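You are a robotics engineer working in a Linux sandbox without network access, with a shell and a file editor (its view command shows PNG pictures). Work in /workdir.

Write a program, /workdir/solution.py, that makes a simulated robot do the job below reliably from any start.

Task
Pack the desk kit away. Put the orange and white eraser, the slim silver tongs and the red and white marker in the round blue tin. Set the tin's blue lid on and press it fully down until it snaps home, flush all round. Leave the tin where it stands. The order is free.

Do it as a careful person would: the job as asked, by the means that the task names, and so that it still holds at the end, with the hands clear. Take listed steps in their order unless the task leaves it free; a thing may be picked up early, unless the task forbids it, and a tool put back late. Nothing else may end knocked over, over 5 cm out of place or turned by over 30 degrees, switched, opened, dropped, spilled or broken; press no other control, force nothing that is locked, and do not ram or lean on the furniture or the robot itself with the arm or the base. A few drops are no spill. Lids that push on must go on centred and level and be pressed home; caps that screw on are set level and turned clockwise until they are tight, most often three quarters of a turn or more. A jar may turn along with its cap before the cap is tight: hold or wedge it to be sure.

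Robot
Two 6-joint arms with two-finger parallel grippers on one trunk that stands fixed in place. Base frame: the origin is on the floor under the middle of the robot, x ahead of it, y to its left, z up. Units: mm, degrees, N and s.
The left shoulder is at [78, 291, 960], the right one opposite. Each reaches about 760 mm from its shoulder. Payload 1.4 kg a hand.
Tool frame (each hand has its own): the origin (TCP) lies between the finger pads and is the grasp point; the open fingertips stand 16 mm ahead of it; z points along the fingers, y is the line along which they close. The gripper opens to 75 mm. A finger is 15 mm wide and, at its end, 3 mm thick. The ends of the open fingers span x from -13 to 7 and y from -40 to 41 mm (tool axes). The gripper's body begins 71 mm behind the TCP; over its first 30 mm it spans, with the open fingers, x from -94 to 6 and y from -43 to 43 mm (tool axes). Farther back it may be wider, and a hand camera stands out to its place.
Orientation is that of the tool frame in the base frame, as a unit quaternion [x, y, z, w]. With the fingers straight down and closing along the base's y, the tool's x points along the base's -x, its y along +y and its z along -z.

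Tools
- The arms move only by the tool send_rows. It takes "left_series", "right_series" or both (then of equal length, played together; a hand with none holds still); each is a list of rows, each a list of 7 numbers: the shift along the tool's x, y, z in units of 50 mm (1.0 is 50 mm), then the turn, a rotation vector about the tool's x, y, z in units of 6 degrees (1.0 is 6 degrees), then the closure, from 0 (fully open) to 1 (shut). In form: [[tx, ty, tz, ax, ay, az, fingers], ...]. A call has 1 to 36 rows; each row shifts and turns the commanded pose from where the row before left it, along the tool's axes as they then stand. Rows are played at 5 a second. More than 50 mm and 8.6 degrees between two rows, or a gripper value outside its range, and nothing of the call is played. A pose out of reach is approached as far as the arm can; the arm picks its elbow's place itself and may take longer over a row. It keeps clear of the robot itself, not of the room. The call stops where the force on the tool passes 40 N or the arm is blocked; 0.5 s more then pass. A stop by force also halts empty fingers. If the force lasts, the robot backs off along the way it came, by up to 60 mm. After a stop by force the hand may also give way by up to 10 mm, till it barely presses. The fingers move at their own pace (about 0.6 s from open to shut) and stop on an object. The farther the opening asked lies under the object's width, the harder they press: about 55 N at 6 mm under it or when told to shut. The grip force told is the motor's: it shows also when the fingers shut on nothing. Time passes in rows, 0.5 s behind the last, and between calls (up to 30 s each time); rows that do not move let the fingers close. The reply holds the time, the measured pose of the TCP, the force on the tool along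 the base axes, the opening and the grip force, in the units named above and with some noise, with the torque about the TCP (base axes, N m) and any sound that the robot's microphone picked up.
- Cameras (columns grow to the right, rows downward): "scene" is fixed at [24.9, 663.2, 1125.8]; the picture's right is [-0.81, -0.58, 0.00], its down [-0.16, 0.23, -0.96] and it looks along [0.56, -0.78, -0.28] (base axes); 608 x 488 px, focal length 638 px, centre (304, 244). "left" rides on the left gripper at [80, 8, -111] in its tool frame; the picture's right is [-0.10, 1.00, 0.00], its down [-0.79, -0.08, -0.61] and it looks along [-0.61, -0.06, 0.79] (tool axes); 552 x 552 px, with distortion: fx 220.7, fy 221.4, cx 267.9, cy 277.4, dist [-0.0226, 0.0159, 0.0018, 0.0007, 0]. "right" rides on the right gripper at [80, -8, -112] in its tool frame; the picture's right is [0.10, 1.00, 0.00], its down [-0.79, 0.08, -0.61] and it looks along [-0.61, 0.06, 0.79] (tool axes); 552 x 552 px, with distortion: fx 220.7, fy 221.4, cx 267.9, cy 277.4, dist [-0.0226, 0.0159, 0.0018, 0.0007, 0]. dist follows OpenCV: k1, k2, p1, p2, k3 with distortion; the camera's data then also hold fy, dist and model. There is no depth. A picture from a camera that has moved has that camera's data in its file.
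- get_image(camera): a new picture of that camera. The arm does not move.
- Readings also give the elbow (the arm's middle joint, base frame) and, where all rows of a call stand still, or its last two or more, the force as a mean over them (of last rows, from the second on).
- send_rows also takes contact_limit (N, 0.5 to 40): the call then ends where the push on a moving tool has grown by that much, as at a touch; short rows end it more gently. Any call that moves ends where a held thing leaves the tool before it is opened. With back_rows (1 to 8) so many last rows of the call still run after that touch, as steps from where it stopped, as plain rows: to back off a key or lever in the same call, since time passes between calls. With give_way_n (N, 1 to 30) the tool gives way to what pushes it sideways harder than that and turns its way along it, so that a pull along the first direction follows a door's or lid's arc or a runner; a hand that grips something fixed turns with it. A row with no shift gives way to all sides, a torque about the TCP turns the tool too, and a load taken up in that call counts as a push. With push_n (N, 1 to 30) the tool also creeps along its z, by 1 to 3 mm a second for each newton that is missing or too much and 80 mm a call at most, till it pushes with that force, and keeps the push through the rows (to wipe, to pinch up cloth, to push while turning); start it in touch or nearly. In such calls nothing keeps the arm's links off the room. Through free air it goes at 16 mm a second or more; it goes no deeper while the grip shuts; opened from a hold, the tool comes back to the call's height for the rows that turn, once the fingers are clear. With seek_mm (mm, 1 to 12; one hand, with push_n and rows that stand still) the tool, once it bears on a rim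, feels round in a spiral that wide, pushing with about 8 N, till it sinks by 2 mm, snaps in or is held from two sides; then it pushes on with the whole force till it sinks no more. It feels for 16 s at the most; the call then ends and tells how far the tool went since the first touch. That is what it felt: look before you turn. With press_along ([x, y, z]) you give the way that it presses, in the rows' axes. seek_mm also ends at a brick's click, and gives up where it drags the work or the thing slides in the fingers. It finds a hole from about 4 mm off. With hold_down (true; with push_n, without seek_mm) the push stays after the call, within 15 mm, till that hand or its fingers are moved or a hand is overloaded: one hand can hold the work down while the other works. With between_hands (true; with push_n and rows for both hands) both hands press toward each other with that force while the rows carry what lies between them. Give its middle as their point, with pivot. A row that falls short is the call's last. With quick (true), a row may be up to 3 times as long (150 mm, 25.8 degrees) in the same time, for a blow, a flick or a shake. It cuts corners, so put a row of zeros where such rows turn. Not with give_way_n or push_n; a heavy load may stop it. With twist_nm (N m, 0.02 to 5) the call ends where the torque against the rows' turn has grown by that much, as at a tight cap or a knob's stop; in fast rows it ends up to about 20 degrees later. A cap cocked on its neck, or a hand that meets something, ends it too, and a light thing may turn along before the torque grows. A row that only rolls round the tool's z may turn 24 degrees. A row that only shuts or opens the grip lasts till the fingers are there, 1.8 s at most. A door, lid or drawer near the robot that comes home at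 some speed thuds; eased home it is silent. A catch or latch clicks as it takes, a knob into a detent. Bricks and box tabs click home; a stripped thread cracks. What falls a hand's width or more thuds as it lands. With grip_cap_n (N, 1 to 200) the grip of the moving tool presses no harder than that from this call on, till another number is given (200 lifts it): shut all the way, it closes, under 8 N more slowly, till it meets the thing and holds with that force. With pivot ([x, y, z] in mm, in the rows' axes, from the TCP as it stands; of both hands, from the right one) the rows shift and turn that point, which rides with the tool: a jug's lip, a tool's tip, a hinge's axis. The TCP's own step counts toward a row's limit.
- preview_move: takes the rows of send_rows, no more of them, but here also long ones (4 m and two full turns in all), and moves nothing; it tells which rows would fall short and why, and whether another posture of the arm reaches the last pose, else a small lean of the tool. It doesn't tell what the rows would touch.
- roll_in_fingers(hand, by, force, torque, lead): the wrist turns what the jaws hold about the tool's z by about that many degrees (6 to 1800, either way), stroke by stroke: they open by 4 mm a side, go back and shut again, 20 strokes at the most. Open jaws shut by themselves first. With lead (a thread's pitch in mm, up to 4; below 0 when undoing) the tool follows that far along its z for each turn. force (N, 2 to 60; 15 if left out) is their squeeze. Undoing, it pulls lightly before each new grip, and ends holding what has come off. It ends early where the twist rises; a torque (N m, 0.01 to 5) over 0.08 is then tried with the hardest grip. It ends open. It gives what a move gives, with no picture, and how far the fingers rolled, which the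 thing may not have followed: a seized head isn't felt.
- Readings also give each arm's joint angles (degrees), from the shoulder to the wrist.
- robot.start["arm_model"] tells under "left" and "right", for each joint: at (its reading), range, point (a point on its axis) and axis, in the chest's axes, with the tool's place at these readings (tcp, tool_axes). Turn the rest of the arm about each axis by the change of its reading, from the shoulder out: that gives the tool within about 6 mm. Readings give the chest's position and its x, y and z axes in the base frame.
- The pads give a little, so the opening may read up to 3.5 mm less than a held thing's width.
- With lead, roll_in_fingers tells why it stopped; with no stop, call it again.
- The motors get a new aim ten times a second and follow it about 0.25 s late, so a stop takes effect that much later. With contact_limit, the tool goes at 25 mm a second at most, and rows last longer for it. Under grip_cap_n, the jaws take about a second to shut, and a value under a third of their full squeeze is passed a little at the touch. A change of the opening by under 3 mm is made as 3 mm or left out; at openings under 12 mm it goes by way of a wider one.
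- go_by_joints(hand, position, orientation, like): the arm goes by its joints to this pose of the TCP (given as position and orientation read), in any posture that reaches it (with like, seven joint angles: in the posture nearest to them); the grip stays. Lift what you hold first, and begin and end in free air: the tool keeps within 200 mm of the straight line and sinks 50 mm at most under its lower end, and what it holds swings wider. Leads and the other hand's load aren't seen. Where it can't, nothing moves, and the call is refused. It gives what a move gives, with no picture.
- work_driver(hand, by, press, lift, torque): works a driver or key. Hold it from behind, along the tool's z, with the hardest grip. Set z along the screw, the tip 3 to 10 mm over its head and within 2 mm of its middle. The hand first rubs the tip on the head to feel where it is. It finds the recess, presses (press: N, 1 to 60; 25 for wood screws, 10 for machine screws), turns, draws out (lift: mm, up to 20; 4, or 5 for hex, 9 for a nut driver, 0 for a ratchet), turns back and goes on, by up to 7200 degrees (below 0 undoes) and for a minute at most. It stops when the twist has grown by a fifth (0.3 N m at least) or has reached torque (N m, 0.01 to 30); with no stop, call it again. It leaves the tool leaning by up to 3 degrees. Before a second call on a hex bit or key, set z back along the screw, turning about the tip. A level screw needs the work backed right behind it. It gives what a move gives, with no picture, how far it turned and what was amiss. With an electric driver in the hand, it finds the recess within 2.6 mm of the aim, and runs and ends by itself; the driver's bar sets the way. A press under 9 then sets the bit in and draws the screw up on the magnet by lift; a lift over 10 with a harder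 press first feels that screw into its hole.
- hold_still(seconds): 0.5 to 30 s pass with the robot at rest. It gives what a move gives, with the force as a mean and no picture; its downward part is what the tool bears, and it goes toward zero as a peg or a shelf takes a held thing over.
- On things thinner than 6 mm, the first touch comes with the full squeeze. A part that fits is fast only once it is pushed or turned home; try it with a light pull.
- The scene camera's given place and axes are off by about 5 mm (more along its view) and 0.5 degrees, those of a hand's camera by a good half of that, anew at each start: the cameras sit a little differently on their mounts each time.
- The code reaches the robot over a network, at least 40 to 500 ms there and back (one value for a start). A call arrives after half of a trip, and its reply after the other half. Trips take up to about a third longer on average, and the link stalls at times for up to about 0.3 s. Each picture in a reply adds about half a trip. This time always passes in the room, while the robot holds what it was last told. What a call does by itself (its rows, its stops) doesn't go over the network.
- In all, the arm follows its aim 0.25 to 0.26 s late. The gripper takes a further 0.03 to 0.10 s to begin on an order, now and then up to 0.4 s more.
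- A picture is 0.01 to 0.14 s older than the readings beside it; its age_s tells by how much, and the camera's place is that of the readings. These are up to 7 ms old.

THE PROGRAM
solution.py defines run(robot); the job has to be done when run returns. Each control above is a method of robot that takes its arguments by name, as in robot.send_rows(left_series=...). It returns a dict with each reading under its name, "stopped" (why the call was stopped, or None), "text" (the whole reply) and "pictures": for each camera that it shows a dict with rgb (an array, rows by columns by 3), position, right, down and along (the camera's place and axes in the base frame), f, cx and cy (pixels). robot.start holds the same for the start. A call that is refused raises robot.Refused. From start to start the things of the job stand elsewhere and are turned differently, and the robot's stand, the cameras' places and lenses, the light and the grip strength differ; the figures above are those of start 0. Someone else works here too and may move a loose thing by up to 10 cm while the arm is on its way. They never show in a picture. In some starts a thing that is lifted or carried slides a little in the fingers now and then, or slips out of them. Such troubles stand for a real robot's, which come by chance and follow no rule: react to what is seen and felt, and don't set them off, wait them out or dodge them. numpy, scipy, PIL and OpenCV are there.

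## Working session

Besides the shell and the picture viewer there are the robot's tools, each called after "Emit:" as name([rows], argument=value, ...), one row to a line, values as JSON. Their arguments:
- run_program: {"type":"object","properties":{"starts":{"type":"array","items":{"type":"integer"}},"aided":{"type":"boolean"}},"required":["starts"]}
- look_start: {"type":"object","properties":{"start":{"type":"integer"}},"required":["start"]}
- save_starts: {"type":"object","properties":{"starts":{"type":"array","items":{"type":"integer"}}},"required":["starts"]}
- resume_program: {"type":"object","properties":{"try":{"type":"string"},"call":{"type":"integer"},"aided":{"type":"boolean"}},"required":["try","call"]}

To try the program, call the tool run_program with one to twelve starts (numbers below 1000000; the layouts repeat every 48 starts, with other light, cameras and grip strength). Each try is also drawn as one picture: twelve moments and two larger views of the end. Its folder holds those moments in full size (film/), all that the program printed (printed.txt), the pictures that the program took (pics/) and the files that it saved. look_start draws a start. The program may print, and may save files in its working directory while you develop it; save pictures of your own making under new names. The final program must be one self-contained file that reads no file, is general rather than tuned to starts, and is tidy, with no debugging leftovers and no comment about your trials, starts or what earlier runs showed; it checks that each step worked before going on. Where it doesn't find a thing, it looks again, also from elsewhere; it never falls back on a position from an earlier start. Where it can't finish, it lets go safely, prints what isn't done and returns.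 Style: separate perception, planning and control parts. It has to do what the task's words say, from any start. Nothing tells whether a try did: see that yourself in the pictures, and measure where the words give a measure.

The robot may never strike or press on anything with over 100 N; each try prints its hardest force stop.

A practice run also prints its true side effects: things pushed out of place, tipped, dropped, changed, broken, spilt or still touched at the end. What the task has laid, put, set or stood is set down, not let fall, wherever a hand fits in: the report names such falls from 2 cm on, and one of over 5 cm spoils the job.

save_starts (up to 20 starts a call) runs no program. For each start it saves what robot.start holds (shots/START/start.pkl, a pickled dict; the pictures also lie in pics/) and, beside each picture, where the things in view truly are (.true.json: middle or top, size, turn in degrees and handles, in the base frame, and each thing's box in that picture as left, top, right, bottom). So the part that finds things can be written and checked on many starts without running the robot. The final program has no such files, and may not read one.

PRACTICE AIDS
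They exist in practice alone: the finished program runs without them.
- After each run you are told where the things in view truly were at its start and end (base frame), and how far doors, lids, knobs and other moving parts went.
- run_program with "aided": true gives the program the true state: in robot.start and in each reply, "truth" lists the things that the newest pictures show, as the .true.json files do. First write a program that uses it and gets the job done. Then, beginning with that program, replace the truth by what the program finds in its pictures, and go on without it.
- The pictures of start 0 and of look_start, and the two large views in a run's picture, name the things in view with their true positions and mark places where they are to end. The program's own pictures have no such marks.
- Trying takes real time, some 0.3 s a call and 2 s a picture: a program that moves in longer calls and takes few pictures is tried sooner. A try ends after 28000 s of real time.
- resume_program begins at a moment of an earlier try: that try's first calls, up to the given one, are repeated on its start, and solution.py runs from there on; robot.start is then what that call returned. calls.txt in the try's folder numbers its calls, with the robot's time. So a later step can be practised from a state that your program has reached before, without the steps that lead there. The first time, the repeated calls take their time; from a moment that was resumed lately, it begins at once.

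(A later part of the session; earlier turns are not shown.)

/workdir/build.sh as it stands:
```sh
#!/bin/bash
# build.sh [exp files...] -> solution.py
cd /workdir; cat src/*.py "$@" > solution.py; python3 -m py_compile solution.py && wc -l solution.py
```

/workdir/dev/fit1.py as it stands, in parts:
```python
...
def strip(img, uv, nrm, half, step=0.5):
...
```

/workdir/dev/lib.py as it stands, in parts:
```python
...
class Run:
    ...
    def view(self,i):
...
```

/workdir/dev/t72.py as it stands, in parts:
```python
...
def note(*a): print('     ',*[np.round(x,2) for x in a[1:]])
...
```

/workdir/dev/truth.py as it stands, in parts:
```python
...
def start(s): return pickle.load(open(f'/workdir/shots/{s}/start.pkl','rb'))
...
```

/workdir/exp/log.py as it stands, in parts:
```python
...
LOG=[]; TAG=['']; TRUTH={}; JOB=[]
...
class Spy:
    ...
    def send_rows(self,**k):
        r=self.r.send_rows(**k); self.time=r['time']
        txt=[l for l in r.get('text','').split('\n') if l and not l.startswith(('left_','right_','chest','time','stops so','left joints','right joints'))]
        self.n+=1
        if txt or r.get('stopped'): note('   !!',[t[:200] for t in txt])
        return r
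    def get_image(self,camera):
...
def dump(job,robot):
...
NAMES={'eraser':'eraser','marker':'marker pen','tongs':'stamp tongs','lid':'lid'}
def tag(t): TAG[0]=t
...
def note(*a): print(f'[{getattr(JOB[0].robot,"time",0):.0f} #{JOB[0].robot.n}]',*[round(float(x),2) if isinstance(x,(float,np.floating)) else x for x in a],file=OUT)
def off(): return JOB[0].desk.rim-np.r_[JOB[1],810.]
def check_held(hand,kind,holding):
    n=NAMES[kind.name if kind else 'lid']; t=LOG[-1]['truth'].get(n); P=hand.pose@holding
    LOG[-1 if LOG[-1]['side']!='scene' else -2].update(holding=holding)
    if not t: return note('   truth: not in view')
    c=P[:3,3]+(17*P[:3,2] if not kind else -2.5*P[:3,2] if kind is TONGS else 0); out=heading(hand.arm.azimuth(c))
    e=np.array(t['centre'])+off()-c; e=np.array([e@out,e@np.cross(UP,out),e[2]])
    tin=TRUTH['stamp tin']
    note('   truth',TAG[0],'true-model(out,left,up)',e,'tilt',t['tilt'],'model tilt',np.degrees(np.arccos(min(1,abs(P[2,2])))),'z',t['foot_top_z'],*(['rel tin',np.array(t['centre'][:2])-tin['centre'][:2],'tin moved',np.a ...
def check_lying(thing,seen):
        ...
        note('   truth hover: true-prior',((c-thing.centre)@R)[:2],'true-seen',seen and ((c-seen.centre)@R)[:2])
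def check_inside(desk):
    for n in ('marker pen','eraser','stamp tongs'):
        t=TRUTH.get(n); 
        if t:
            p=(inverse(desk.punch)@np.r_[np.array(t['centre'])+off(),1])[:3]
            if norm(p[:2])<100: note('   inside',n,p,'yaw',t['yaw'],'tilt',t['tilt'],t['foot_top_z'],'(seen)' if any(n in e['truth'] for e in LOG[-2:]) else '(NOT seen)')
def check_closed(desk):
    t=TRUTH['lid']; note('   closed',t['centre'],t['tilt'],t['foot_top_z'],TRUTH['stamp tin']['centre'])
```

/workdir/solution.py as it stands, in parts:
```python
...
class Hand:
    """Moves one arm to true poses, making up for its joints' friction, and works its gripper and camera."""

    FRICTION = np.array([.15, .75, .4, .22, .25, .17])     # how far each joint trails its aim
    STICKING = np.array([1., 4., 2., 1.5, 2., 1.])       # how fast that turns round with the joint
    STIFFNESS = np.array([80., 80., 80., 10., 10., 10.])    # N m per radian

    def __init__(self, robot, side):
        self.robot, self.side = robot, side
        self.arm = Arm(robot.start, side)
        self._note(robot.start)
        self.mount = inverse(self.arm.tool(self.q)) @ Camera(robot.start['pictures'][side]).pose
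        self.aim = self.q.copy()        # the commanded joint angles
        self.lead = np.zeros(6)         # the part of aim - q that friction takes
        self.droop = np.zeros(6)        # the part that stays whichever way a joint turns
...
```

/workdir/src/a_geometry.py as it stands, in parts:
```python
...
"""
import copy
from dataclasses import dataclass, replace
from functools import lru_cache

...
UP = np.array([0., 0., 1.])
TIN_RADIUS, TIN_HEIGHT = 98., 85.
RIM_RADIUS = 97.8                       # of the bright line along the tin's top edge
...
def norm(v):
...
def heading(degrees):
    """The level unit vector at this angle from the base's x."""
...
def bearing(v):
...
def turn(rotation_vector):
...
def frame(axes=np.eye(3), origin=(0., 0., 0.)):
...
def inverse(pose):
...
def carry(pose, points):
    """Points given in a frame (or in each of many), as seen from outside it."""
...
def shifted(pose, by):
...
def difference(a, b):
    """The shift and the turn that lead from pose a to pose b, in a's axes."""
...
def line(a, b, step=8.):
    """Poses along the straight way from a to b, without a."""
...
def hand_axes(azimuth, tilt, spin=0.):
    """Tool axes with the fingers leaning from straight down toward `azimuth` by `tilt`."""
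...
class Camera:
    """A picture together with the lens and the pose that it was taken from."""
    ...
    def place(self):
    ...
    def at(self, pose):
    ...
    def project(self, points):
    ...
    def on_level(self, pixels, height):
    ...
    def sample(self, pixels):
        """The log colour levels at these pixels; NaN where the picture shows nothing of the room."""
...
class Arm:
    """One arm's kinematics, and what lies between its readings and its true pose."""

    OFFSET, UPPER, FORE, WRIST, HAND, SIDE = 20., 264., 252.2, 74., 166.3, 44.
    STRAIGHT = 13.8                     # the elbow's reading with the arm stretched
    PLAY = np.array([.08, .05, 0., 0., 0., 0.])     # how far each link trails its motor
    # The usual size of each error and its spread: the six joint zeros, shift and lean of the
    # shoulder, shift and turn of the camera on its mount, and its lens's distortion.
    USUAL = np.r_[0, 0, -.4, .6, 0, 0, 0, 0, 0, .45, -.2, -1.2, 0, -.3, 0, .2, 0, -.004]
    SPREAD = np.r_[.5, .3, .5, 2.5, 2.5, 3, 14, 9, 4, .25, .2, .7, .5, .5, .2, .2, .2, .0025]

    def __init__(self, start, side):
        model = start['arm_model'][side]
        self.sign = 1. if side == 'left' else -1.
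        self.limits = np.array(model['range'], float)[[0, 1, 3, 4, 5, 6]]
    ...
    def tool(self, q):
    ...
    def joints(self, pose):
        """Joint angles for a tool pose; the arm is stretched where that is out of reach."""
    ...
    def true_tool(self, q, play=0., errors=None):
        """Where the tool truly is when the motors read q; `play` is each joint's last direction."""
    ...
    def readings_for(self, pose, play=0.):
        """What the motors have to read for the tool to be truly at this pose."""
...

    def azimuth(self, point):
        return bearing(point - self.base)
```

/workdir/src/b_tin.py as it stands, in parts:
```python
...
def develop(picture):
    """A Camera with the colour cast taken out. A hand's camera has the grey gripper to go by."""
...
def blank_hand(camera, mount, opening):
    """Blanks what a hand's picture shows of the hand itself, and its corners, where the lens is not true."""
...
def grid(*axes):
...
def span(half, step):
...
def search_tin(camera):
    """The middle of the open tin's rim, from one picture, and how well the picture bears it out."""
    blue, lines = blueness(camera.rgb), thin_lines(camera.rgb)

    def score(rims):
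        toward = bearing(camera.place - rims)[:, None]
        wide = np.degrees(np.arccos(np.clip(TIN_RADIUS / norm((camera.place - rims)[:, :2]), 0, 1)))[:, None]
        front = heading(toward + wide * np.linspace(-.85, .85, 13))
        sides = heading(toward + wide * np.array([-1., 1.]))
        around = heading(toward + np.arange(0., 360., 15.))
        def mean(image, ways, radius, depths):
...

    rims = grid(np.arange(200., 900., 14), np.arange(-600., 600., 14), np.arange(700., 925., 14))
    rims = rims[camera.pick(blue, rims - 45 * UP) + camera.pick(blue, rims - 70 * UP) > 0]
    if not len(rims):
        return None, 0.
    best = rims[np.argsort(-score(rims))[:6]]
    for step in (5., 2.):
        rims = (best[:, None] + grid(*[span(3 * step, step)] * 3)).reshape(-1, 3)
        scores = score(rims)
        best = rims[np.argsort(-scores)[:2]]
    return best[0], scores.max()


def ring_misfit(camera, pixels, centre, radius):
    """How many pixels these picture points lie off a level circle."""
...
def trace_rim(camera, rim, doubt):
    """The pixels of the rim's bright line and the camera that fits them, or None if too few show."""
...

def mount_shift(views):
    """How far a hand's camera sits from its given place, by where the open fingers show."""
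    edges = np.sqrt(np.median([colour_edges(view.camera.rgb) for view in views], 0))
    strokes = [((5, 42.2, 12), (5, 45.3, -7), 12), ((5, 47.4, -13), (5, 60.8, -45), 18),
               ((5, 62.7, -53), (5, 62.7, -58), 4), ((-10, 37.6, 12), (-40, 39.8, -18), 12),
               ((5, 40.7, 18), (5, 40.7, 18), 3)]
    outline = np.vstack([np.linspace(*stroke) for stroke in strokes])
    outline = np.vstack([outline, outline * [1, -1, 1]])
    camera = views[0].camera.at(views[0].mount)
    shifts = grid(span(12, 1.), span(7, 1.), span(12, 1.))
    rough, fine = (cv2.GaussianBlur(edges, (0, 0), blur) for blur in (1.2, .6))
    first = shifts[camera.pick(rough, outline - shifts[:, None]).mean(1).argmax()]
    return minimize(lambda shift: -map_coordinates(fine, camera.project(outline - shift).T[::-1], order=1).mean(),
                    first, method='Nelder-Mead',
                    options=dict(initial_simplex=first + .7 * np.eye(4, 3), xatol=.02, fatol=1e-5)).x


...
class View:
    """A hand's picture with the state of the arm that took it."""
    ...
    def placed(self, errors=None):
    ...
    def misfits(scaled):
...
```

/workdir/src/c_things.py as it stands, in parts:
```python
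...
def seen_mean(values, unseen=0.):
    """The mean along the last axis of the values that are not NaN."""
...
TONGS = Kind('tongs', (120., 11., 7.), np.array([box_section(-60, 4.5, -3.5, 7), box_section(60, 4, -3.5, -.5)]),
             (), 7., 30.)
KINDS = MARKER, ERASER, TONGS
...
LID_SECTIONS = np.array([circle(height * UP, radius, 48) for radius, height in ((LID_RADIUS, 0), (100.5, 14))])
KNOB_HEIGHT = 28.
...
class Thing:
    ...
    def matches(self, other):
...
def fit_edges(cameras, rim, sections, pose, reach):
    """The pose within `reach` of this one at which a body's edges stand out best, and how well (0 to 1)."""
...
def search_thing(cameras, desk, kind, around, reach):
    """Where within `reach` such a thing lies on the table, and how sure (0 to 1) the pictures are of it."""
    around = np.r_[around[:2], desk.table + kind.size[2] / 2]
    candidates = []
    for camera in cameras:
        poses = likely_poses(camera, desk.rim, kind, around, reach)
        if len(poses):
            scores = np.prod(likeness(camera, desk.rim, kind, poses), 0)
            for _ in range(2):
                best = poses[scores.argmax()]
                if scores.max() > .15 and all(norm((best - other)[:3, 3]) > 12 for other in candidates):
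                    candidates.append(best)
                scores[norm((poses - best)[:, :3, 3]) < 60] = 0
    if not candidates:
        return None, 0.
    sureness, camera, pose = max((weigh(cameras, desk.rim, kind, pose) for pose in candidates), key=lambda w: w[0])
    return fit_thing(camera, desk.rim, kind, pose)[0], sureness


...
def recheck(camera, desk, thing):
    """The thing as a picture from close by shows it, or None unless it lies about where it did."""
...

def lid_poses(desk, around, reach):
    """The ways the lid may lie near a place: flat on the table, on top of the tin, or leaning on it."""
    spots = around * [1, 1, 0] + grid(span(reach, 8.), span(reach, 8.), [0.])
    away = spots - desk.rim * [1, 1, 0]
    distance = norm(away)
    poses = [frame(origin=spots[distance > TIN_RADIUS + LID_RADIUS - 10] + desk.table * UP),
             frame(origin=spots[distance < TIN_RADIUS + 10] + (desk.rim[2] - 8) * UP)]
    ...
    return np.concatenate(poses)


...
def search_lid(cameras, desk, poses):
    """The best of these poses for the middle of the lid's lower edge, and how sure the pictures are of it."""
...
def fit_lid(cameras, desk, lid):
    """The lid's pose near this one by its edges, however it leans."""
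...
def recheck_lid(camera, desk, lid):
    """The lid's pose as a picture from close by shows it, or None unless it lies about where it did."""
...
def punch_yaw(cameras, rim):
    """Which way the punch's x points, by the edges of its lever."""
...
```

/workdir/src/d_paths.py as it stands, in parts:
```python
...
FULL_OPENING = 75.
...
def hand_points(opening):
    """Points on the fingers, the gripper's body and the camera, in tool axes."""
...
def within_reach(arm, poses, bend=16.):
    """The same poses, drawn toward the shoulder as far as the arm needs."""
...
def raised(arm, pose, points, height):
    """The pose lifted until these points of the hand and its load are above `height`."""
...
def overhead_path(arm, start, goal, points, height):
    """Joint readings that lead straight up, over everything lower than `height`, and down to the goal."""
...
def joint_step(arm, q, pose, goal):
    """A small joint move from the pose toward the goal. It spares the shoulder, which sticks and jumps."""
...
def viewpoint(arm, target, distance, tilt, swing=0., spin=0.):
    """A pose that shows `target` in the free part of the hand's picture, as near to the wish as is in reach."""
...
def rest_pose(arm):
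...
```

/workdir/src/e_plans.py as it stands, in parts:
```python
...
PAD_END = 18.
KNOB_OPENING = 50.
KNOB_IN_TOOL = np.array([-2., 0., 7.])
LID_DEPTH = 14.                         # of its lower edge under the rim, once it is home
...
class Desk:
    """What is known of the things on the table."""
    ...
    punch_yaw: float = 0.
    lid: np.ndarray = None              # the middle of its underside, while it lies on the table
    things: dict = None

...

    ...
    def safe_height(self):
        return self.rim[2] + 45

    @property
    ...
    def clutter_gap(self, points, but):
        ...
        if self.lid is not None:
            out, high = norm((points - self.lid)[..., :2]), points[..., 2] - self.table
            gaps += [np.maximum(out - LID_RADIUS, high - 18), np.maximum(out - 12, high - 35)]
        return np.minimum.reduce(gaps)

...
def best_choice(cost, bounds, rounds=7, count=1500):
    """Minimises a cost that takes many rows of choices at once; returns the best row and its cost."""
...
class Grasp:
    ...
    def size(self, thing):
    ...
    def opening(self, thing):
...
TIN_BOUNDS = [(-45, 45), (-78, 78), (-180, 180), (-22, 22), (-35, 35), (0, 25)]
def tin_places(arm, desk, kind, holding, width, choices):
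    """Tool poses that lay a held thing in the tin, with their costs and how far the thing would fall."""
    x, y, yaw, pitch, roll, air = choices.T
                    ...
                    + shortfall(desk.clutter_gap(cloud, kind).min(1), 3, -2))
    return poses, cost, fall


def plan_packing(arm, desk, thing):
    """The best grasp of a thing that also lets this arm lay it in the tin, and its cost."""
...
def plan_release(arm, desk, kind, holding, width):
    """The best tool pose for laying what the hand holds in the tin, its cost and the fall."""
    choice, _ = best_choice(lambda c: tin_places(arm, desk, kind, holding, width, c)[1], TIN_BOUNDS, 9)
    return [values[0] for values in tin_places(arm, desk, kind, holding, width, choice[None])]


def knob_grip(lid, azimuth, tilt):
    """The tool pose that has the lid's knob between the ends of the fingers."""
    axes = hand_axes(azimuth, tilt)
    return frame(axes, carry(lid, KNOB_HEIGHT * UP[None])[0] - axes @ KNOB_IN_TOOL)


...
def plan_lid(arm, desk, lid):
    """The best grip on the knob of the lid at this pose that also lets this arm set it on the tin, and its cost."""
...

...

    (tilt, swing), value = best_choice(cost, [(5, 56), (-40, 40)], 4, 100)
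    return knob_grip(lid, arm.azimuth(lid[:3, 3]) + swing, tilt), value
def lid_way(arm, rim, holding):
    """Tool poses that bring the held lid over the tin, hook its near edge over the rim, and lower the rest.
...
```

View /workdir/pics/t74.png

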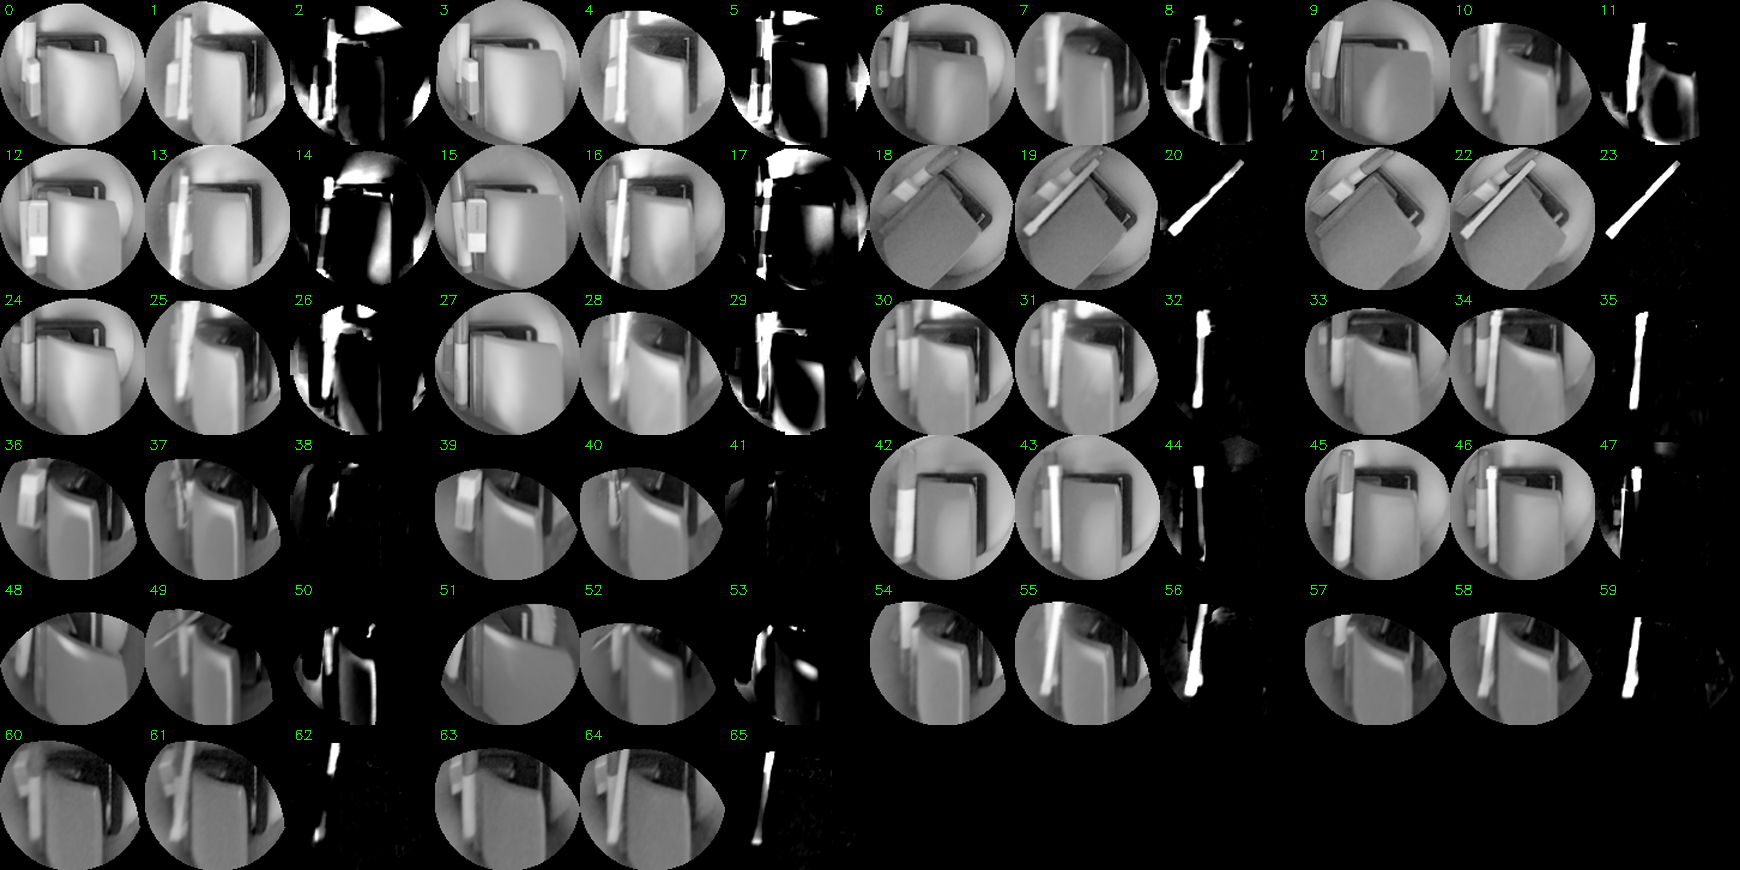

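```bash
cd /workdir && python3 - <<'E'
p='src/a_geometry.py'; s=open(p).read()
s=s.replace('''    def azimuth(self, point):''','''    def yielding(self, q):
        """How far each joint gives under one newton that pulls the tool down."""
        sinking = self.tool(q)[2, 3] - self.tool(q + .01 * np.eye(6))[:, 2, 3]
        return np.degrees(sinking / np.radians(.01) / 1000 / self.STIFFNESS)

    def azimuth(self, point):''')
s=s.replace('''    # The usual size of each error''','''    STIFFNESS = np.array([80., 80., 80., 10., 10., 10.])    # N m per radian
    # The usual size of each error''')
s=s.replace("import copy\n","import copy\nfrom contextlib import suppress\n")
open(p,'w').write(s)

p='src/b_tin.py'; s=open(p).read()
s=s.replace('''def mount_shift(views):''','''def rim_in(camera, rim):
    """Where a camera whose pose is known shows the rim now, or None if too little of it shows."""
    traced = trace_rim(camera, rim, 4.)
    if traced:
        shift = least_squares(lambda s: ring_misfit(camera, traced[0], rim + [*s, 0], RIM_RADIUS), np.zeros(2)).x
        return rim + [*shift, 0]
    return None


def mount_shift(views):''')
s=s.replace('''    """The middle of the open tin's rim, from one picture, and how well the picture bears it out."""''','''    """Roughly the middle of the open tin's rim, from one picture; None if nothing is blue."""''')
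s=s.replace("        return None, 0.\n    best = rims","        return None\n    best = rims")
s=s.replace('''        scores = score(rims)
        best = rims[np.argsort(-scores)[:2]]
    return best[0], scores.max()''','''        best = rims[np.argsort(-score(rims))[:2]]
    return best[0]''')
open(p,'w').write(s)

p='src/c_things.py'; s=open(p).read()
s=s.replace('''def lid_poses(desk''','''def tin_contents(camera, rim):
    """The log colour levels of what shows through the tin's mouth, as a map with 1.5 mm between points."""
    steps = span(90, 1.5)
    spots = rim + grid(steps, steps, [-40.])
    pixels = camera.project(spots)
    through = np.maximum(norm((camera.on_level(pixels, rim[2]) - rim)), norm((spots - rim)[:, :2])) < 92
    return np.where(through[:, None], camera.sample(pixels), np.nan).reshape(len(steps), -1, 3).astype(np.float32)


def shows_in_tin(kind, before, now):
    """Whether a map of the tin shows the thing's colour or, for bare steel, a gleam that is new."""
    if kind.colours:
        shown, least = kind.colours[0][0](now) > .6, 40
    else:
        gain = now.mean(2) - cv2.dilate(np.nan_to_num(before.mean(2), nan=9.), np.ones((5, 5), np.uint8))
        shown, least = gain - seen_mean((now - before).ravel()) > .25, 150
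    return cv2.morphologyEx(shown.astype(np.uint8), cv2.MORPH_OPEN, np.ones((2, 2), np.uint8)).sum() * 1.5 ** 2 > least


def lid_poses(desk''')
open(p,'w').write(s)

p='src/e_plans.py'; s=open(p).read()
s=s.replace("    lid: np.ndarray = None              # the middle of its underside, while it lies on the table","    lid: np.ndarray = None              # the pose of its lower edge, while it lies where it was last seen")
s=s.replace('''        return self.rim[2] + 45
''','''        lid_top = 0. if self.lid is None else carry(self.lid, LID_SECTIONS[-1])[:, 2].max()
        return max(self.rim[2], lid_top) + 45

    @property
    def lid_is_on(self):
        """Whether the lid sits centred on the tin, down over the rim all round."""
        edge = carry(self.lid, LID_SECTIONS[0]) - self.rim
        return norm(edge.mean(0)[:2]) < 8 and np.abs(edge[:, 2] + LID_DEPTH).max() < 7
''')
s=s.replace('''            out, high = norm((points - self.lid)[..., :2]), points[..., 2] - self.table
''','''            local = (points - self.lid[:3, 3]) @ self.lid[:3, :3]
            out, high = norm(local[..., :2]), local[..., 2]
''')
s=s.replace('''    axes = hand_axes(azimuth, tilt)
    return frame(axes, carry(lid''','''    axes = lid[:3, :3] @ hand_axes(azimuth, tilt)
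    return frame(axes, carry(lid''')
s=s.replace("best_choice(cost, [(5, 56), (-40, 40)], 4, 100)","best_choice(cost, [(5, 76), (-50, 50)], 4, 100)")
s=s.replace("KNOB_OPENING = 50.\n","KNOB_OPENING, PRESS_OPENING = 50., 28.\n")
open(p,'w').write(s)
E
cat > src/f_hand.py <<'E'


# ======================================================================================
# Control
# ======================================================================================

NOTHING = np.zeros((0, 3))


class Trouble(Exception):
    """A step did not work."""


class Slipped(Trouble):
    """What a hand held has left it at this place."""

    def __init__(self, place):
        super().__init__('it slipped out of the fingers')
        self.place = place


class Hand:
    """Moves one arm to true poses, making up for its joints' friction, and works its gripper and camera."""

    FRICTION = np.array([.15, .75, .4, .22, .25, .17])     # how far each joint trails its aim
    STICKING = np.array([1., 4., 2., 1.5, 2., 1.])       # how fast that turns round with the joint

    def __init__(self, robot, side):
        self.robot, self.side = robot, side
        self.arm = Arm(robot.start, side)
        self._read(robot.start)
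        self.mount = inverse(self.arm.tool(self.q)) @ Camera(robot.start['pictures'][side]).pose
        self.aim = self.q.copy()        # the commanded joint angles
        self.lead = np.zeros(6)         # the part of aim - q that friction takes
        self.droop = np.zeros(6)        # the part that stays whichever way a joint turns
        self.closure = 0.
        self.load = NOTHING             # points of what it holds, in tool axes
        self.weight = 0.
        self.taken_at = None
        self.heard_snap = False

    def _read(self, reply):
        axes = Rotation.from_quat(reply[self.side + '_orientation']).as_matrix()
        self.q = self.arm.joints(frame(axes, reply[self.side + '_position']))
        self.opening = reply[self.side + '_opening']
        self.stopped = reply.get('stopped')

    @property
    def play(self):
        return self.lead / self.FRICTION

    @property
    def pose(self):
        return self.arm.true_tool(self.q, self.play)

    @property
    def points(self):
        return np.vstack([hand_points(self.opening), self.load])

    def _aim_for(self, q):
        return q + self.droop - self.weight * self.arm.yielding(q)

    def _lead_for(self, move):
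        self.lead = np.clip(self.lead + self.STICKING * move, -self.FRICTION, self.FRICTION)
        return self.lead

    def _send(self, rows, **options):
        """Plays rows of shift and turn; tells whether they all ran."""
        series = [[*map(float, np.r_[shift / 50, rotation / 6]), self.closure] for shift, rotation in rows]
        try:
            reply = self.robot.send_rows(**{self.side + '_series': series}, **options)
        except self.robot.Refused as refusal:
            self.aim = self._aim_for(self.q)
            raise Trouble(f'a move was refused ({refusal})') from None
        self._read(reply)
        text = reply['text']
        if 'snap' in text or 'pop' in text:
            self.heard_snap = text.rfind('snap') > text.rfind('pop')
        cut_short = bool(self.stopped) or 'out of reach' in text
        if cut_short:
            self.aim = self._aim_for(self.q)
        if len(self.load) and (self.opening < 2 or 'left the tool' in str(self.stopped)):
            self.load, self.weight = NOTHING, 0.
            raise Slipped(self.pose[:3, 3])
        return not cut_short

    def _play(self, aims, step):
        poses = self.arm.tool(np.vstack([self.aim, aims]))
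        rows, last = [], poses[0]
        for pose, following in zip(poses[1:], [*poses[2:], None]):
            if following is not None:
                shift, rotation = difference(last, following)
                if norm(shift) < step and norm(rotation) < min(8., step / 3):
                    continue
            shift, rotation = difference(last, pose)
            parts = int(max(norm(shift) / 48, norm(rotation) / 8.4)) + 1
            rows += [(turn(-rotation * i / parts) @ shift / parts, rotation / parts) for i in range(parts)]
            last = pose
        self.aim = aims[-1]
        return all(self._send(rows[first:first + 36]) for first in range(0, len(rows), 36))

    def _follow(self, path, step):
        """Leads the joints through these readings, `step` mm a row; tells whether it went all the way."""
        aims = [self._aim_for(q) + self._lead_for(q - before) for before, q in zip([self.q, *path], path)]
        return self._play(np.array(aims), step)

    def stay(self, count=1, **options):
        self._send([(np.zeros(3), np.zeros(3))] * count, **options)

    def miss(self, goal):
        return goal[:3, 3] - self.pose[:3, 3]

    def straight(self, goal, step):
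        self._follow(self.arm.readings_for(line(self.pose, goal, min(step, 8.)), self.play), step)

    def rise(self, by):
        self.straight(within_reach(self.arm, shifted(self.pose, by * UP)), 14.)

    def travel(self, goal, height):
        """Goes to a pose over everything that is lower than `height`, and comes to rest."""
        for _ in range(2):
            if self._follow(overhead_path(self.arm, self.pose, goal, self.points, height), 30.):
                break
            if self.stopped:
                raise Trouble(f'the {self.side} arm was stopped on its way ({self.stopped})')
        self.stay()

    def settle(self, goal):
        """Goes to a pose in free air and corrects what friction and load leave of the way."""
        self.straight(goal, 10.)
        for _ in range(4):
            miss = norm(self.miss(goal) * [1, 1, .6])
            if miss > 20:
                raise Trouble(f'the {self.side} hand did not get to its place')
            if miss < 2:
                break
            move, before = joint_step(self.arm, self.q, self.pose, goal), self.q
            if not self._play((self.aim + 1.15 * move)[None], 30.):
                return
            self._lead_for(self.q - before)
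        self.droop += .5 * np.clip(self.aim - self._aim_for(self.q) - self.lead, -1, 1)

    def press(self, force):
        """Leans on what it touches with about this force, straight down."""
        self._play((self._aim_for(self.q) + force * self.arm.yielding(self.q))[None], 10.)
        self.stay(2)

    def set_opening(self, opening):
        self.closure = float(np.clip(1 - opening / FULL_OPENING, 0, 1))
        self.stay(3, grip_cap_n=200)

    def grip(self, least, most):
        """Shuts the fingers; tells whether they stopped between these openings."""
        self.set_opening(0.)
        self.stay()
        self.taken_at = self.pose
        return least < self.opening < most

    def let_go(self, opening):
        self.load, self.weight = NOTHING, 0.
        self.set_opening(opening)
        self.stay()

    def look(self):
        camera = develop(self.robot.get_image(camera=self.side)['pictures'][self.side])
        self.q = self.arm.joints(camera.pose @ inverse(self.mount))
        blank_hand(camera, shifted(self.mount, self.arm.mount_shift), self.opening)
        return View(camera, self.arm, self.q, self.play, self.mount)
E
cat > src/g_job.py <<'E'


# ======================================================================================
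# The job
# ======================================================================================

# Views are given by distance, tilt, swing and spin. Between them, those of the tin turn every joint.
TIN_VIEWS = [(330, 15, 0, 10), (330, 35, -50, -35), (260, 30, 0, -65), (240, 40, -25, -10),
             (230, 45, 0, 0), (220, 40, 25, 20), (330, 35, 50, 35), (260, 30, 0, 65)]
INSIDE_VIEWS = [(230, 25, 0, -60), (230, 25, 0, 60)]
THING_VIEWS = [(320, 5, 0, -25), (320, 5, 0, 25)]
LID_VIEWS = [(300, 35, -45, -30), (280, 25, 0, 0), (300, 35, 45, 30)]
# Views of the table: the direction from the tin (0 is away from the robot), how far out, and spin.
TABLE_VIEWS = {'left': [(80, 250, 0), (125, 260, 20), (180, 190, -20)], 'right': [(180, 190, 20), (-110, 245, 0)]}
SURE = .5
INFEASIBLE = 40.
TRIES = 6
LID_WEIGHT = 1.2


class Job:
    """The steps of the job, each with its own check."""

    def __init__(self, robot):
        self.robot = robot
        self.hands = [Hand(robot, side) for side in ('left', 'right')]
        self.desk = None
        self.scene_pose = None
        self.contents = None            # the last maps of the tin's inside
        self.place = None               # where the thing in work was last known to be

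    # Looking

    def make_way_for(self, hand):
        for other in self.hands:
            if other is not hand and norm(other.miss(rest_pose(other.arm))) > 50:
                other.travel(rest_pose(other.arm), self.desk.safe_height + 15)

    def look_at(self, hand, target, distance, tilt, swing, spin):
        self.make_way_for(hand)
        pose = viewpoint(hand.arm, target, distance, tilt, swing, spin)
        hand.travel(raised(hand.arm, pose, hand.points, self.desk.safe_height + 15), self.desk.safe_height + 10)
        return hand.look()

    def views_of(self, target, wishes, hand=None):
        hand = hand or min(self.hands, key=lambda hand: norm(target - hand.arm.base))
        return [self.look_at(hand, target, *wish).placed() for wish in wishes]

    def survey(self, hands, spin_by=0.):
        foot = self.desk.rim - TIN_HEIGHT * UP
        return [self.look_at(hand, foot + out * heading(bearing(foot) + way), 330, 5, 0, spin + spin_by).placed()
                for hand in hands for way, out, spin in TABLE_VIEWS[hand.side]]

    def scene(self):
        return develop(self.robot.get_image(camera='scene')['pictures']['scene'])

    def first_pictures(self):
        """Pictures to find the tin in, each with how many degrees and mm its camera may be off."""
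        yield develop(self.robot.start['pictures']['scene']), 3., 12.
        for hand in self.hands:
            hand.travel(rest_pose(hand.arm), 0.)
        yield self.scene(), 3., 12.
        for hand in self.hands:
            for azimuth in (-30., 0.):
                hand.travel(frame(hand_axes(azimuth * hand.arm.sign, 40.), rest_pose(hand.arm)[:3, 3] + [120, 0, 0]), 0.)
                yield hand.look().placed(), 6., 35.

    def find_tin(self):
        """The middle of the tin's rim and how far that may be off."""
        for camera, degrees, doubt in self.first_pictures():
            rim = search_tin(camera)
            traced = rim is not None and trace_rim(camera, rim, degrees)
            if traced:
                return carry(camera.pose @ inverse(traced[1].pose), rim[None])[0], doubt
        raise Trouble('the open tin is not to be seen')

    def calibrate(self, hand, doubt):
        """Learns the arm's errors, and the rim's place within `doubt`, from views of the rim; returns the views."""
        views, sightings, first_rim = [], {}, self.desk.rim

        def sight(index, degrees):
            traced = trace_rim(views[index].placed(), self.desk.rim, degrees)
            if traced:
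                sightings[index] = views[index], traced[0]

        def fit():
            while sightings:
                self.desk.rim, misfits = calibrate(hand.arm, list(sightings.values()), first_rim, doubt)
                note('  fit', list(sightings), misfits.round(2).tolist())
                if misfits.max() < 1:
                    return
                del sightings[list(sightings)[misfits.argmax()]]

        for further, spin_by in ((0, 0), (40, 12)):
            for distance, tilt, swing, spin in TIN_VIEWS:
                views.append(self.look_at(hand, self.desk.rim, distance + further, tilt, swing, spin + spin_by))
                sight(len(views) - 1, 9. if sightings else 15.)
                fit()
            hand.arm.mount_shift = mount_shift(views)
            fit()
            for index in range(len(views)):
                sight(index, 4.)
            fit()
            note('cal', hand.side, self.desk.rim, hand.arm.mount_shift)
            if len(sightings) >= 6:
                return [view.placed() for view in views]
        raise Trouble(f'the {hand.side} camera does not show the rim well enough')

    def learn_the_desk(self):
        rim, doubt = self.find_tin()
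        desk = self.desk = Desk(rim, things={})
        of_tin, of_table = [], []
        for hand in self.hands:
            tag('cal')
            of_tin += self.calibrate(hand, 0. if of_tin else doubt)
            tag('survey')
            of_table += self.survey([hand])
        desk.punch_yaw = punch_yaw(of_tin, desk.rim)
        for kind in KINDS:
            thing, sureness = search_thing(of_table, desk, kind, desk.rim, 480)
            note('found', kind.name, sureness)
            if sureness > SURE:
                desk.things[kind] = thing
        lid, sureness = search_lid(of_table, desk, lid_poses(desk, desk.rim, 450))
        if sureness > SURE:
            desk.lid = fit_edges(of_table, desk.rim, LID_SECTIONS, lid, (22, 22, 0, 0, 0, 0))[0]
        self.make_way_for(None)
        traced = trace_rim(self.scene(), desk.rim, 3.)
        self.scene_pose = traced and traced[1].pose
        tag('inside none')
        self.contents = self.look_into_tin()

    def follow_tin(self):
        """Takes note if the tin has been shifted."""
        rim = None if self.scene_pose is None else rim_in(self.scene().at(self.scene_pose), self.desk.rim)
        note('tin', None if rim is None else rim - self.desk.rim)
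        if rim is not None and norm(rim - self.desk.rim) > 2.5:
            self.desk.rim = rim

    def look_into_tin(self):
        cameras = self.views_of(self.desk.rim - 20 * UP, INSIDE_VIEWS, self.hands[0])
        return [tin_contents(camera, self.desk.rim) for camera in cameras]

    def is_in_tin(self, kind):
        before, self.contents = self.contents, self.look_into_tin()
        return any(shows_in_tin(kind, *maps) for maps in zip(before, self.contents))

    def pictures_of_table(self, wishes):
        """Pictures to search in, with where and how widely: around the last place, all over, and from elsewhere."""
        if self.place is not None:
            near = np.r_[self.place[:2], self.desk.table]
            yield self.views_of(near, wishes), near, 220
        for spin_by in (0., -40.):
            yield self.survey(self.hands, spin_by), self.desk.rim, 480

    def locate(self, kind):
        """The thing as it lies on the table, or None."""
        tag('locate ' + kind.name)
        for cameras, around, reach in self.pictures_of_table(THING_VIEWS):
            thing, sureness = search_thing(cameras, self.desk, kind, around, reach)
            note('locate', kind.name, sureness, thing and thing.centre)
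            if sureness > SURE:
                self.place = thing.centre
                return thing
        return None

    def locate_lid(self):
        """Finds how the lid lies, whether on the table or on the tin."""
        tag('locate lid')
        desk = self.desk
        for cameras, around, reach in self.pictures_of_table(LID_VIEWS):
            lid, sureness = search_lid(cameras, desk, lid_poses(desk, around, reach))
            note('locate lid', sureness, lid[:3, 3])
            if sureness > SURE:
                if norm((lid[:3, 3] - around)[:2]) > 90 or len(cameras) > len(LID_VIEWS):
                    cameras = self.views_of(lid[:3, 3], LID_VIEWS)
                    lid = search_lid(cameras, desk, lid_poses(desk, lid[:3, 3], 50))[0]
                desk.lid = fit_lid(cameras, desk, lid)
                self.place = desk.lid[:3, 3]
                check_lid(desk.lid)
                return
        raise Trouble('it is not to be seen')

    # Packing

    def choose_grasp(self, thing):
        best = None, None, INFEASIBLE
        for hand in sorted(self.hands, key=lambda hand: norm(thing.centre - hand.arm.base)):
            grasp, cost = plan_packing(hand.arm, self.desk, thing)
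            note('plan', hand.side, cost, grasp)
            if cost < best[2]:
                best = hand, grasp, cost
            if cost < 1.5:
                break
        if best[0] is None:
            raise Trouble('neither hand can take it')
        return best[:2]

    def hover(self, hand, goal, opening):
        """Brings the hand just above a grasp and returns what its camera shows from there."""
        self.make_way_for(hand)
        hand.set_opening(opening)
        hand.travel(within_reach(hand.arm, shifted(goal, 45 * UP)), self.desk.safe_height)
        return hand.look().placed()

    def approach(self, thing):
        """Brings a hand just above a thing; returns the hand, its grasp and the thing as it now lies."""
        confirmed = False
        for _ in range(4):
            self.place = thing.centre
            hand, grasp = self.choose_grasp(thing)
            tag('hover ' + thing.kind.name)
            seen = recheck(self.hover(hand, grasp.pose(thing)[0], grasp.opening(thing)[0]), self.desk, thing)
            check_lying(thing, seen)
            if seen or confirmed:
                return hand, grasp, seen or thing
            before, thing = thing, self.locate(thing.kind)
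            if thing is None:
                break
            confirmed = thing.matches(before)
        raise Trouble('it does not lie where it was seen')

    def take(self, hand, grasp, thing):
        """Lifts a thing off the table and returns its pose in the tool's axes."""
        kind, goal, width = thing.kind, grasp.pose(thing)[0], grasp.size(thing)[1]
        hand.settle(shifted(goal, 12 * UP))
        hand.straight(shifted(goal, (-8 if kind is TONGS else -4) * UP), 5)
        note('down', hand.miss(goal))
        if not hand.grip(width - 7, width + 4):
            note('shut', hand.opening, hand.miss(goal))
            raise Trouble('the fingers did not close on it')
        note('shut', hand.opening, hand.miss(goal))
        holding = grasp.holding(thing)[0]
        hand.load = carry(holding, kind.points)
        hand.rise(50)
        check_held(hand, kind, holding, 'held')
        return holding

    def lay_in_tin(self, hand, kind, holding):
        """Lowers what the hand holds into the tin until it bears on something, and lets go."""
        desk = self.desk
        goal, cost, air = plan_release(hand.arm, desk, kind, holding, hand.opening)
        note('release', cost, 'air', air, (inverse(desk.punch) @ goal @ holding)[:3, 3])
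        if cost > INFEASIBLE:
            raise Trouble('it cannot be laid in the tin as it is held')
        hand.travel(raised(hand.arm, goal, hand.points, desk.rim[2] + 20), desk.safe_height)
        check_held(hand, kind, holding, 'over')
        hand.settle(shifted(goal, 22 * UP))
        for depth in np.arange(-6., air + 22, 8):
            aim = shifted(goal, -depth * UP)
            hand.straight(aim, 5)
            note('lower', depth, hand.miss(aim))
            if hand.miss(aim)[2] < -9:
                break
        if hand.miss(goal)[2] < -20:
            raise Trouble('it did not go down into the tin')
        check_held(hand, kind, holding, 'set')
        hand.let_go(hand.opening + 9)
        self.place = desk.rim
        hand.rise(70)
        hand.set_opening(FULL_OPENING)

    def pack(self, kind):
        desk = self.desk
        thing = desk.things.pop(kind, None) or self.locate(kind)
        if thing:
            hand, grasp, thing = self.approach(thing)
            self.lay_in_tin(hand, kind, self.take(hand, grasp, thing))
        tag('inside ' + kind.name)
        seen = self.is_in_tin(kind)
        check_inside(desk, seen)
        hidden = not thing and self.place is not None and norm((self.place - desk.rim)[:2]) < TIN_RADIUS
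        if not seen and not hidden:
            raise Trouble('it does not show in the tin' if thing else 'it is nowhere to be seen')
        self.follow_tin()

    # The lid

    def approach_lid(self, opening):
        """Brings a hand just above the knob; returns the hand and the pose that has the knob between its fingers."""
        desk, confirmed = self.desk, False
        for _ in range(4):
            lid = desk.lid
            self.place = lid[:3, 3]
            hand, goal, cost = min(((hand, *plan_lid(hand.arm, desk, lid)) for hand in self.hands), key=lambda plan: plan[2])
            note('lid plan', hand.side, cost, np.degrees(np.arccos(-goal[2, 2])))
            if cost > INFEASIBLE:
                raise Trouble('neither hand can take it')
            tag('hover lid')
            seen = recheck_lid(self.hover(hand, goal, opening), desk, lid)
            if seen is not None or confirmed:
                desk.lid = lid if seen is None else seen
                check_lid(desk.lid)
                return hand, shifted(goal, (desk.lid - lid)[:3, 3])
            self.locate_lid()
            confirmed = norm((desk.lid - lid)[:3, 3]) < 8
        raise Trouble('it does not lie where it was seen')

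    def take_lid(self):
        """Lifts the lid by its knob; returns the hand and the lid's pose in the tool's axes."""
        hand, goal = self.approach_lid(KNOB_OPENING)
        hand.settle(shifted(goal, 12 * UP))
        hand.straight(shifted(goal, -2 * UP), 5)
        lid, self.desk.lid = self.desk.lid, None
        if not hand.grip(15, 24):
            note('shut', hand.opening, hand.miss(goal))
            raise Trouble('the fingers did not close on the knob')
        note('shut', hand.opening, hand.miss(goal))
        holding = inverse(hand.pose) @ lid
        holding[1, 3] -= carry(holding, KNOB_HEIGHT * UP[None])[0, 1]
        hand.load, hand.weight = carry(holding, LID_SECTIONS[0]), LID_WEIGHT
        hand.rise(45)
        check_held(hand, None, holding, 'held')
        self.follow_tin()
        return hand, holding

    def set_lid_on(self, hand, holding):
        over, hook, level = lid_way(hand.arm, self.desk.rim, holding)
        hand.travel(within_reach(hand.arm, over[0]), self.desk.rim[2] + 32)
        check_held(hand, None, holding, 'over')
        hand.settle(over[1])
        check_held(hand, None, holding, 'near')
        self.place, hand.weight = self.desk.rim, LID_WEIGHT / 2
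        for pose in hook:
            hand.straight(pose, 4)
            note('hook', hand.miss(pose))
        check_held(hand, None, holding, 'hooked')
        hand.weight = 0.
        hand.stay(2, grip_cap_n=4)
        for pose in level:
            hand.straight(pose, 4)
            note('level', hand.miss(pose))
        check_held(hand, None, holding, 'level')
        hand.let_go(PRESS_OPENING)

    def press_home(self, hand, forces):
        """Presses with the fingertips to both sides of the knob, harder each time, until the lid snaps."""
        for force in forces:
            hand.press(force)
            note('press', force, hand.heard_snap, hand.miss(frame(origin=self.desk.rim)))
            if hand.heard_snap and force > 6:
                break
        hand.straight(hand.pose, 10)
        hand.set_opening(KNOB_OPENING)
        hand.rise(60)

    def close(self):
        desk = self.desk
        if desk.lid is None:
            self.locate_lid()
        if desk.lid_is_on or any(hand.heard_snap for hand in self.hands):
            hand, goal = self.approach_lid(PRESS_OPENING + 6)
            hand.settle(shifted(goal, 12 * UP))
            hand.straight(shifted(goal, -6 * UP), 5)
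            self.press_home(hand, (4, 8, 12, 16, 21))
        else:
            hand, holding = self.take_lid()
            self.set_lid_on(hand, holding)
            self.press_home(hand, (4, 7, 10, 13))
        self.locate_lid()
        if not desk.lid_is_on:
            raise Trouble('it is not flush all round')
        if not any(hand.heard_snap for hand in self.hands):
            raise Trouble('it has not snapped home')

    # The whole

    def free(self, hand):
        """Puts back what the hand still holds, opens it and lifts it clear."""
        if len(hand.load):
            with suppress(Trouble):
                hand.travel(shifted(hand.taken_at, 15 * UP), self.desk.safe_height)
                hand.straight(shifted(hand.taken_at, -10 * UP), 5)
        if hand.closure > 0:
            hand.let_go(hand.opening + 12)
            hand.rise(max(self.desk.safe_height + 30 - hand.pose[2, 3], 40))
            hand.set_opening(FULL_OPENING)

    def attempt(self, name, step):
        """Repeats a step until it has worked; tells whether it has."""
        self.place = None
        for _ in range(TRIES):
            try:
                step()
                return True
            except Trouble as trouble:
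                print(f'{name}: {trouble}')
                note('TROUBLE', name, trouble)
                if isinstance(trouble, Slipped):
                    self.place = trouble.place
                for hand in self.hands:
                    with suppress(Trouble):
                        self.free(hand)
        return False

    def run(self):
        """Does the job and returns what is left undone."""
        if not self.attempt('desk', self.learn_the_desk):
            return ['nothing is packed', 'the lid is not on']
        undone = [f'the {kind.name} is not in the tin' for kind in KINDS
                  if not self.attempt(kind.name, lambda: self.pack(kind))]
        if undone or not self.attempt('lid', self.close):
            undone.append('the lid is not home')
        with suppress(Trouble):
            self.make_way_for(None)
        return undone


def run(robot):
    undone = Job(robot).run()
    print('Not done: ' + '; '.join(undone) if undone else 'Done: the three things are in the tin and its lid is home.')
E
python3 - <<'E'
p='/workdir/src/e_plans.py'; s=open(p).read()
s=s.replace('''with their costs and how far the thing would fall."""''','''with their costs."""''')
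s=s.replace("    return poses, cost, fall\n","    return poses, cost\n")
s=s.replace('''    """The best tool pose for laying what the hand holds in the tin, its cost and the fall."""
    choice, _ = best_choice(lambda c: tin_places(arm, desk, kind, holding, width, c)[1], TIN_BOUNDS, 9)
    return [values[0] for values in tin_places(arm, desk, kind, holding, width, choice[None])]''','''    """The best tool pose for laying what the hand holds in the tin, its cost, and the air left under the thing."""
    choice, cost = best_choice(lambda c: tin_places(arm, desk, kind, holding, width, c)[1], TIN_BOUNDS, 9)
    return tin_places(arm, desk, kind, holding, width, choice[None])[0][0], cost, choice[-1]''')
open(p,'w').write(s)
E
grep -h "release" runs/018_*/printed.txt | cut -c1-80 | head -40
```

```text
[293] release 0.18 9.3 [  1.  -36.9 -28.7]
[449] release 0.26 8.17 [  4.1 -37.  -32.3]
[119] release 0.6 5.51 [  1.8 -37.4 -29.4]
[168] release 0.9 12.68 [ -4.  -35.4 -25.3]
[209] release 0.3 8.73 [ -6.4 -35.3 -31.6]
[126] release 1.29 12.56 [ -1.8 -36.7 -22.4]
[179] release 0.21 9.41 [ -2.1 -36.7 -28.6]
[231] release 0.84 9.59 [ -6.8 -36.7 -30.9]
[136] release 1.35 10.12 [ -2.1 -37.2 -24.8]
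[224] release 1.12 13.2 [-18.6 -36.7 -24.8]
[276] release 1.16 13.64 [-17.  -18.1 -20.5]
[160] release 0.23 3.05 [ -4.7 -37.3 -31.9]
[207] release 0.2 10.39 [ -2.3 -36.4 -27.6]
[251] release 0.22 8.3 [  4.3 -36.9 -32.2]
[146] release 0.22 8.05 [ -0.4 -37.9 -26.9]
[200] release 0.2 8.53 [  7.2 -36.8 -29.5]
[250] release 0.22 8.43 [  5.  -37.3 -32.1]
[119] release 3.07 16.01 [ -2.7 -35.5 -18.8]
[173] release 0.87 13.24 [ -5.7 -33.5 -24.4]
[218] release 2.32 10.89 [-25.   -1.2 -13.4]
[139] release 1.56 9.12 [-10.3 -36.8 -25.9]
[198] release 1.16 15.14 [-20.2 -35.8 -22.9]
[250] release 1.06 9.11 [-17.  -36.  -31.3]
[143] release 0.81 7.52 [ -0.1 -37.9 -27.5]
[190] release 0.71 13.09 [-18.8 -35.9 -24.9]
[235] release 0.71 10.66 [ -6.8 -36.2 -29.8]
[267] release 0.71 8.34 [-16.4 -35.8 -32.1]
[154] release 0.3 5.38 [ -0.  -38.  -29.6]
[146] release 0.22 5.79 [  1.2 -36.4 -29.1]
[201] release 0.22 9.36 [ 27.  -36.7 -28.6]
[250] release 0.1 6.53 [  3.2 -37.5 -34. ]
[126] release 1.02 9.29 [ -1.4 -37.4 -25.7]
[180] release 0.12 9.0 [-22.3 -36.9 -29. ]
[229] release 0.71 8.56 [-16.9 -35.8 -31.9]
```

```bash
cd /workdir && python3 - <<'E'
p='src/g_job.py'; s=open(p).read()
s=s.replace("        if hand.miss(goal)[2] < -20:\n","        if (hand.pose @ holding)[2, 3] > desk.rim[2]:\n")
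open(p,'w').write(s)
p='exp/log.py'; s=open(p).read()
s=s.replace('''def check_held(hand,kind,holding):
    n=NAMES[kind.name if kind else 'lid']; t=LOG[-1]['truth'].get(n); P=hand.pose@holding
    LOG[-1 if LOG[-1]['side']!='scene' else -2].update(holding=holding)
''','''LOOKS={'held','near','set','level'}
def check_held(hand,kind,holding,what):
    if what not in LOOKS: return
    tag(what+' '+(kind.name if kind else 'lid')); hand.look()
    n=NAMES[kind.name if kind else 'lid']; t=LOG[-1]['truth'].get(n); P=hand.pose@holding
    LOG[-1].update(holding=holding)
''')
s=s.replace("def check_inside(desk):\n","def check_inside(desk,seen):\n    note('   seen in tin',seen)\n")
s=s[:s.index('def check_closed')]+'''def check_lid(lid):
    t=TRUTH.get('lid'); c=lid[:3,3]+17*lid[:3,2]; LOG[-1].update(lid=lid)
    if t: note('   lid seen',TAG[0],'true-seen',np.array(t['centre'])+off()-c,'tilt',t['tilt'],'seen tilt',np.degrees(np.arccos(lid[2,2])),'z',t['foot_top_z'],'rel tin',np.array(t['centre'][:2])-TRUTH['stamp tin']['centre'][:2])
'''
s=s.replace("def off(): return JOB[0].desk.rim-np.r_[JOB[1],810.]","def off(): return JOB[0].desk.rim-np.r_[TRUTH['stamp tin']['centre'][:2],810.]")
s=s.replace("if txt or r.get('stopped'): note(","txt=[l for l in txt if l.strip()]\n        if txt or r.get('stopped'): note(")
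open(p,'w').write(s)
E
cat > exp/e9.py <<'E'
def run(robot):
    robot=Spy(robot); j=Job(robot); JOB[:]=[j,np.array(TRUTH['stamp tin']['centre'][:2]) if TRUTH else np.zeros(2)]
    try: print('undone',j.run())
    finally: dump(j,robot)
E
cat > exp/e12.py <<'E'
def run(robot):
    """Lid only; it is first let go beside or over the tin to practise finding it again."""
    robot=Spy(robot); j=Job(robot); JOB[:]=[j,np.array(TRUTH['stamp tin']['centre'][:2])]
    try:
        rim,doubt=j.find_tin(); desk=j.desk=Desk(rim,things={}); tag('cal')
        j.calibrate(j.hands[1],doubt); j.calibrate(j.hands[0],0.); j.make_way_for(None)
        j.scene_pose=trace_rim(j.scene(),desk.rim,3.)[1].pose
        rnd=np.random.default_rng(int(abs(rim[0])*100))
        j.place=desk.rim+[-50,-240,0]
        for d in rnd.permutation([150,110,60,20])[:3]:
            def step():
                if desk.lid is None: j.locate_lid()
                hand,holding=j.take_lid()
                over=lid_way(hand.arm,desk.rim,holding)[0][0]
                hand.travel(within_reach(hand.arm,shifted(over,(d+rnd.uniform(-15,15))*heading(-102+rnd.uniform(-25,10)))),desk.rim[2]+32)
                j.place=hand.pose[:3,3]; note('DROP at',j.place-desk.rim); hand.let_go(50); hand.rise(50); hand.set_opening(75)
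            p=j.place; _a=j.attempt
            for _ in range(4):
                try: step(); break
                except Trouble as t:
                    note('TROUBLE',t)
                    if isinstance(t,Slipped): j.place=t.place
                    for h in j.hands: j.free(h)
        j.locate_lid()
        print(j.attempt('lid',j.close))
    finally: dump(j,robot)
E
./build.sh exp/log.py exp/e12.py
```

```text
1867 solution.py
```

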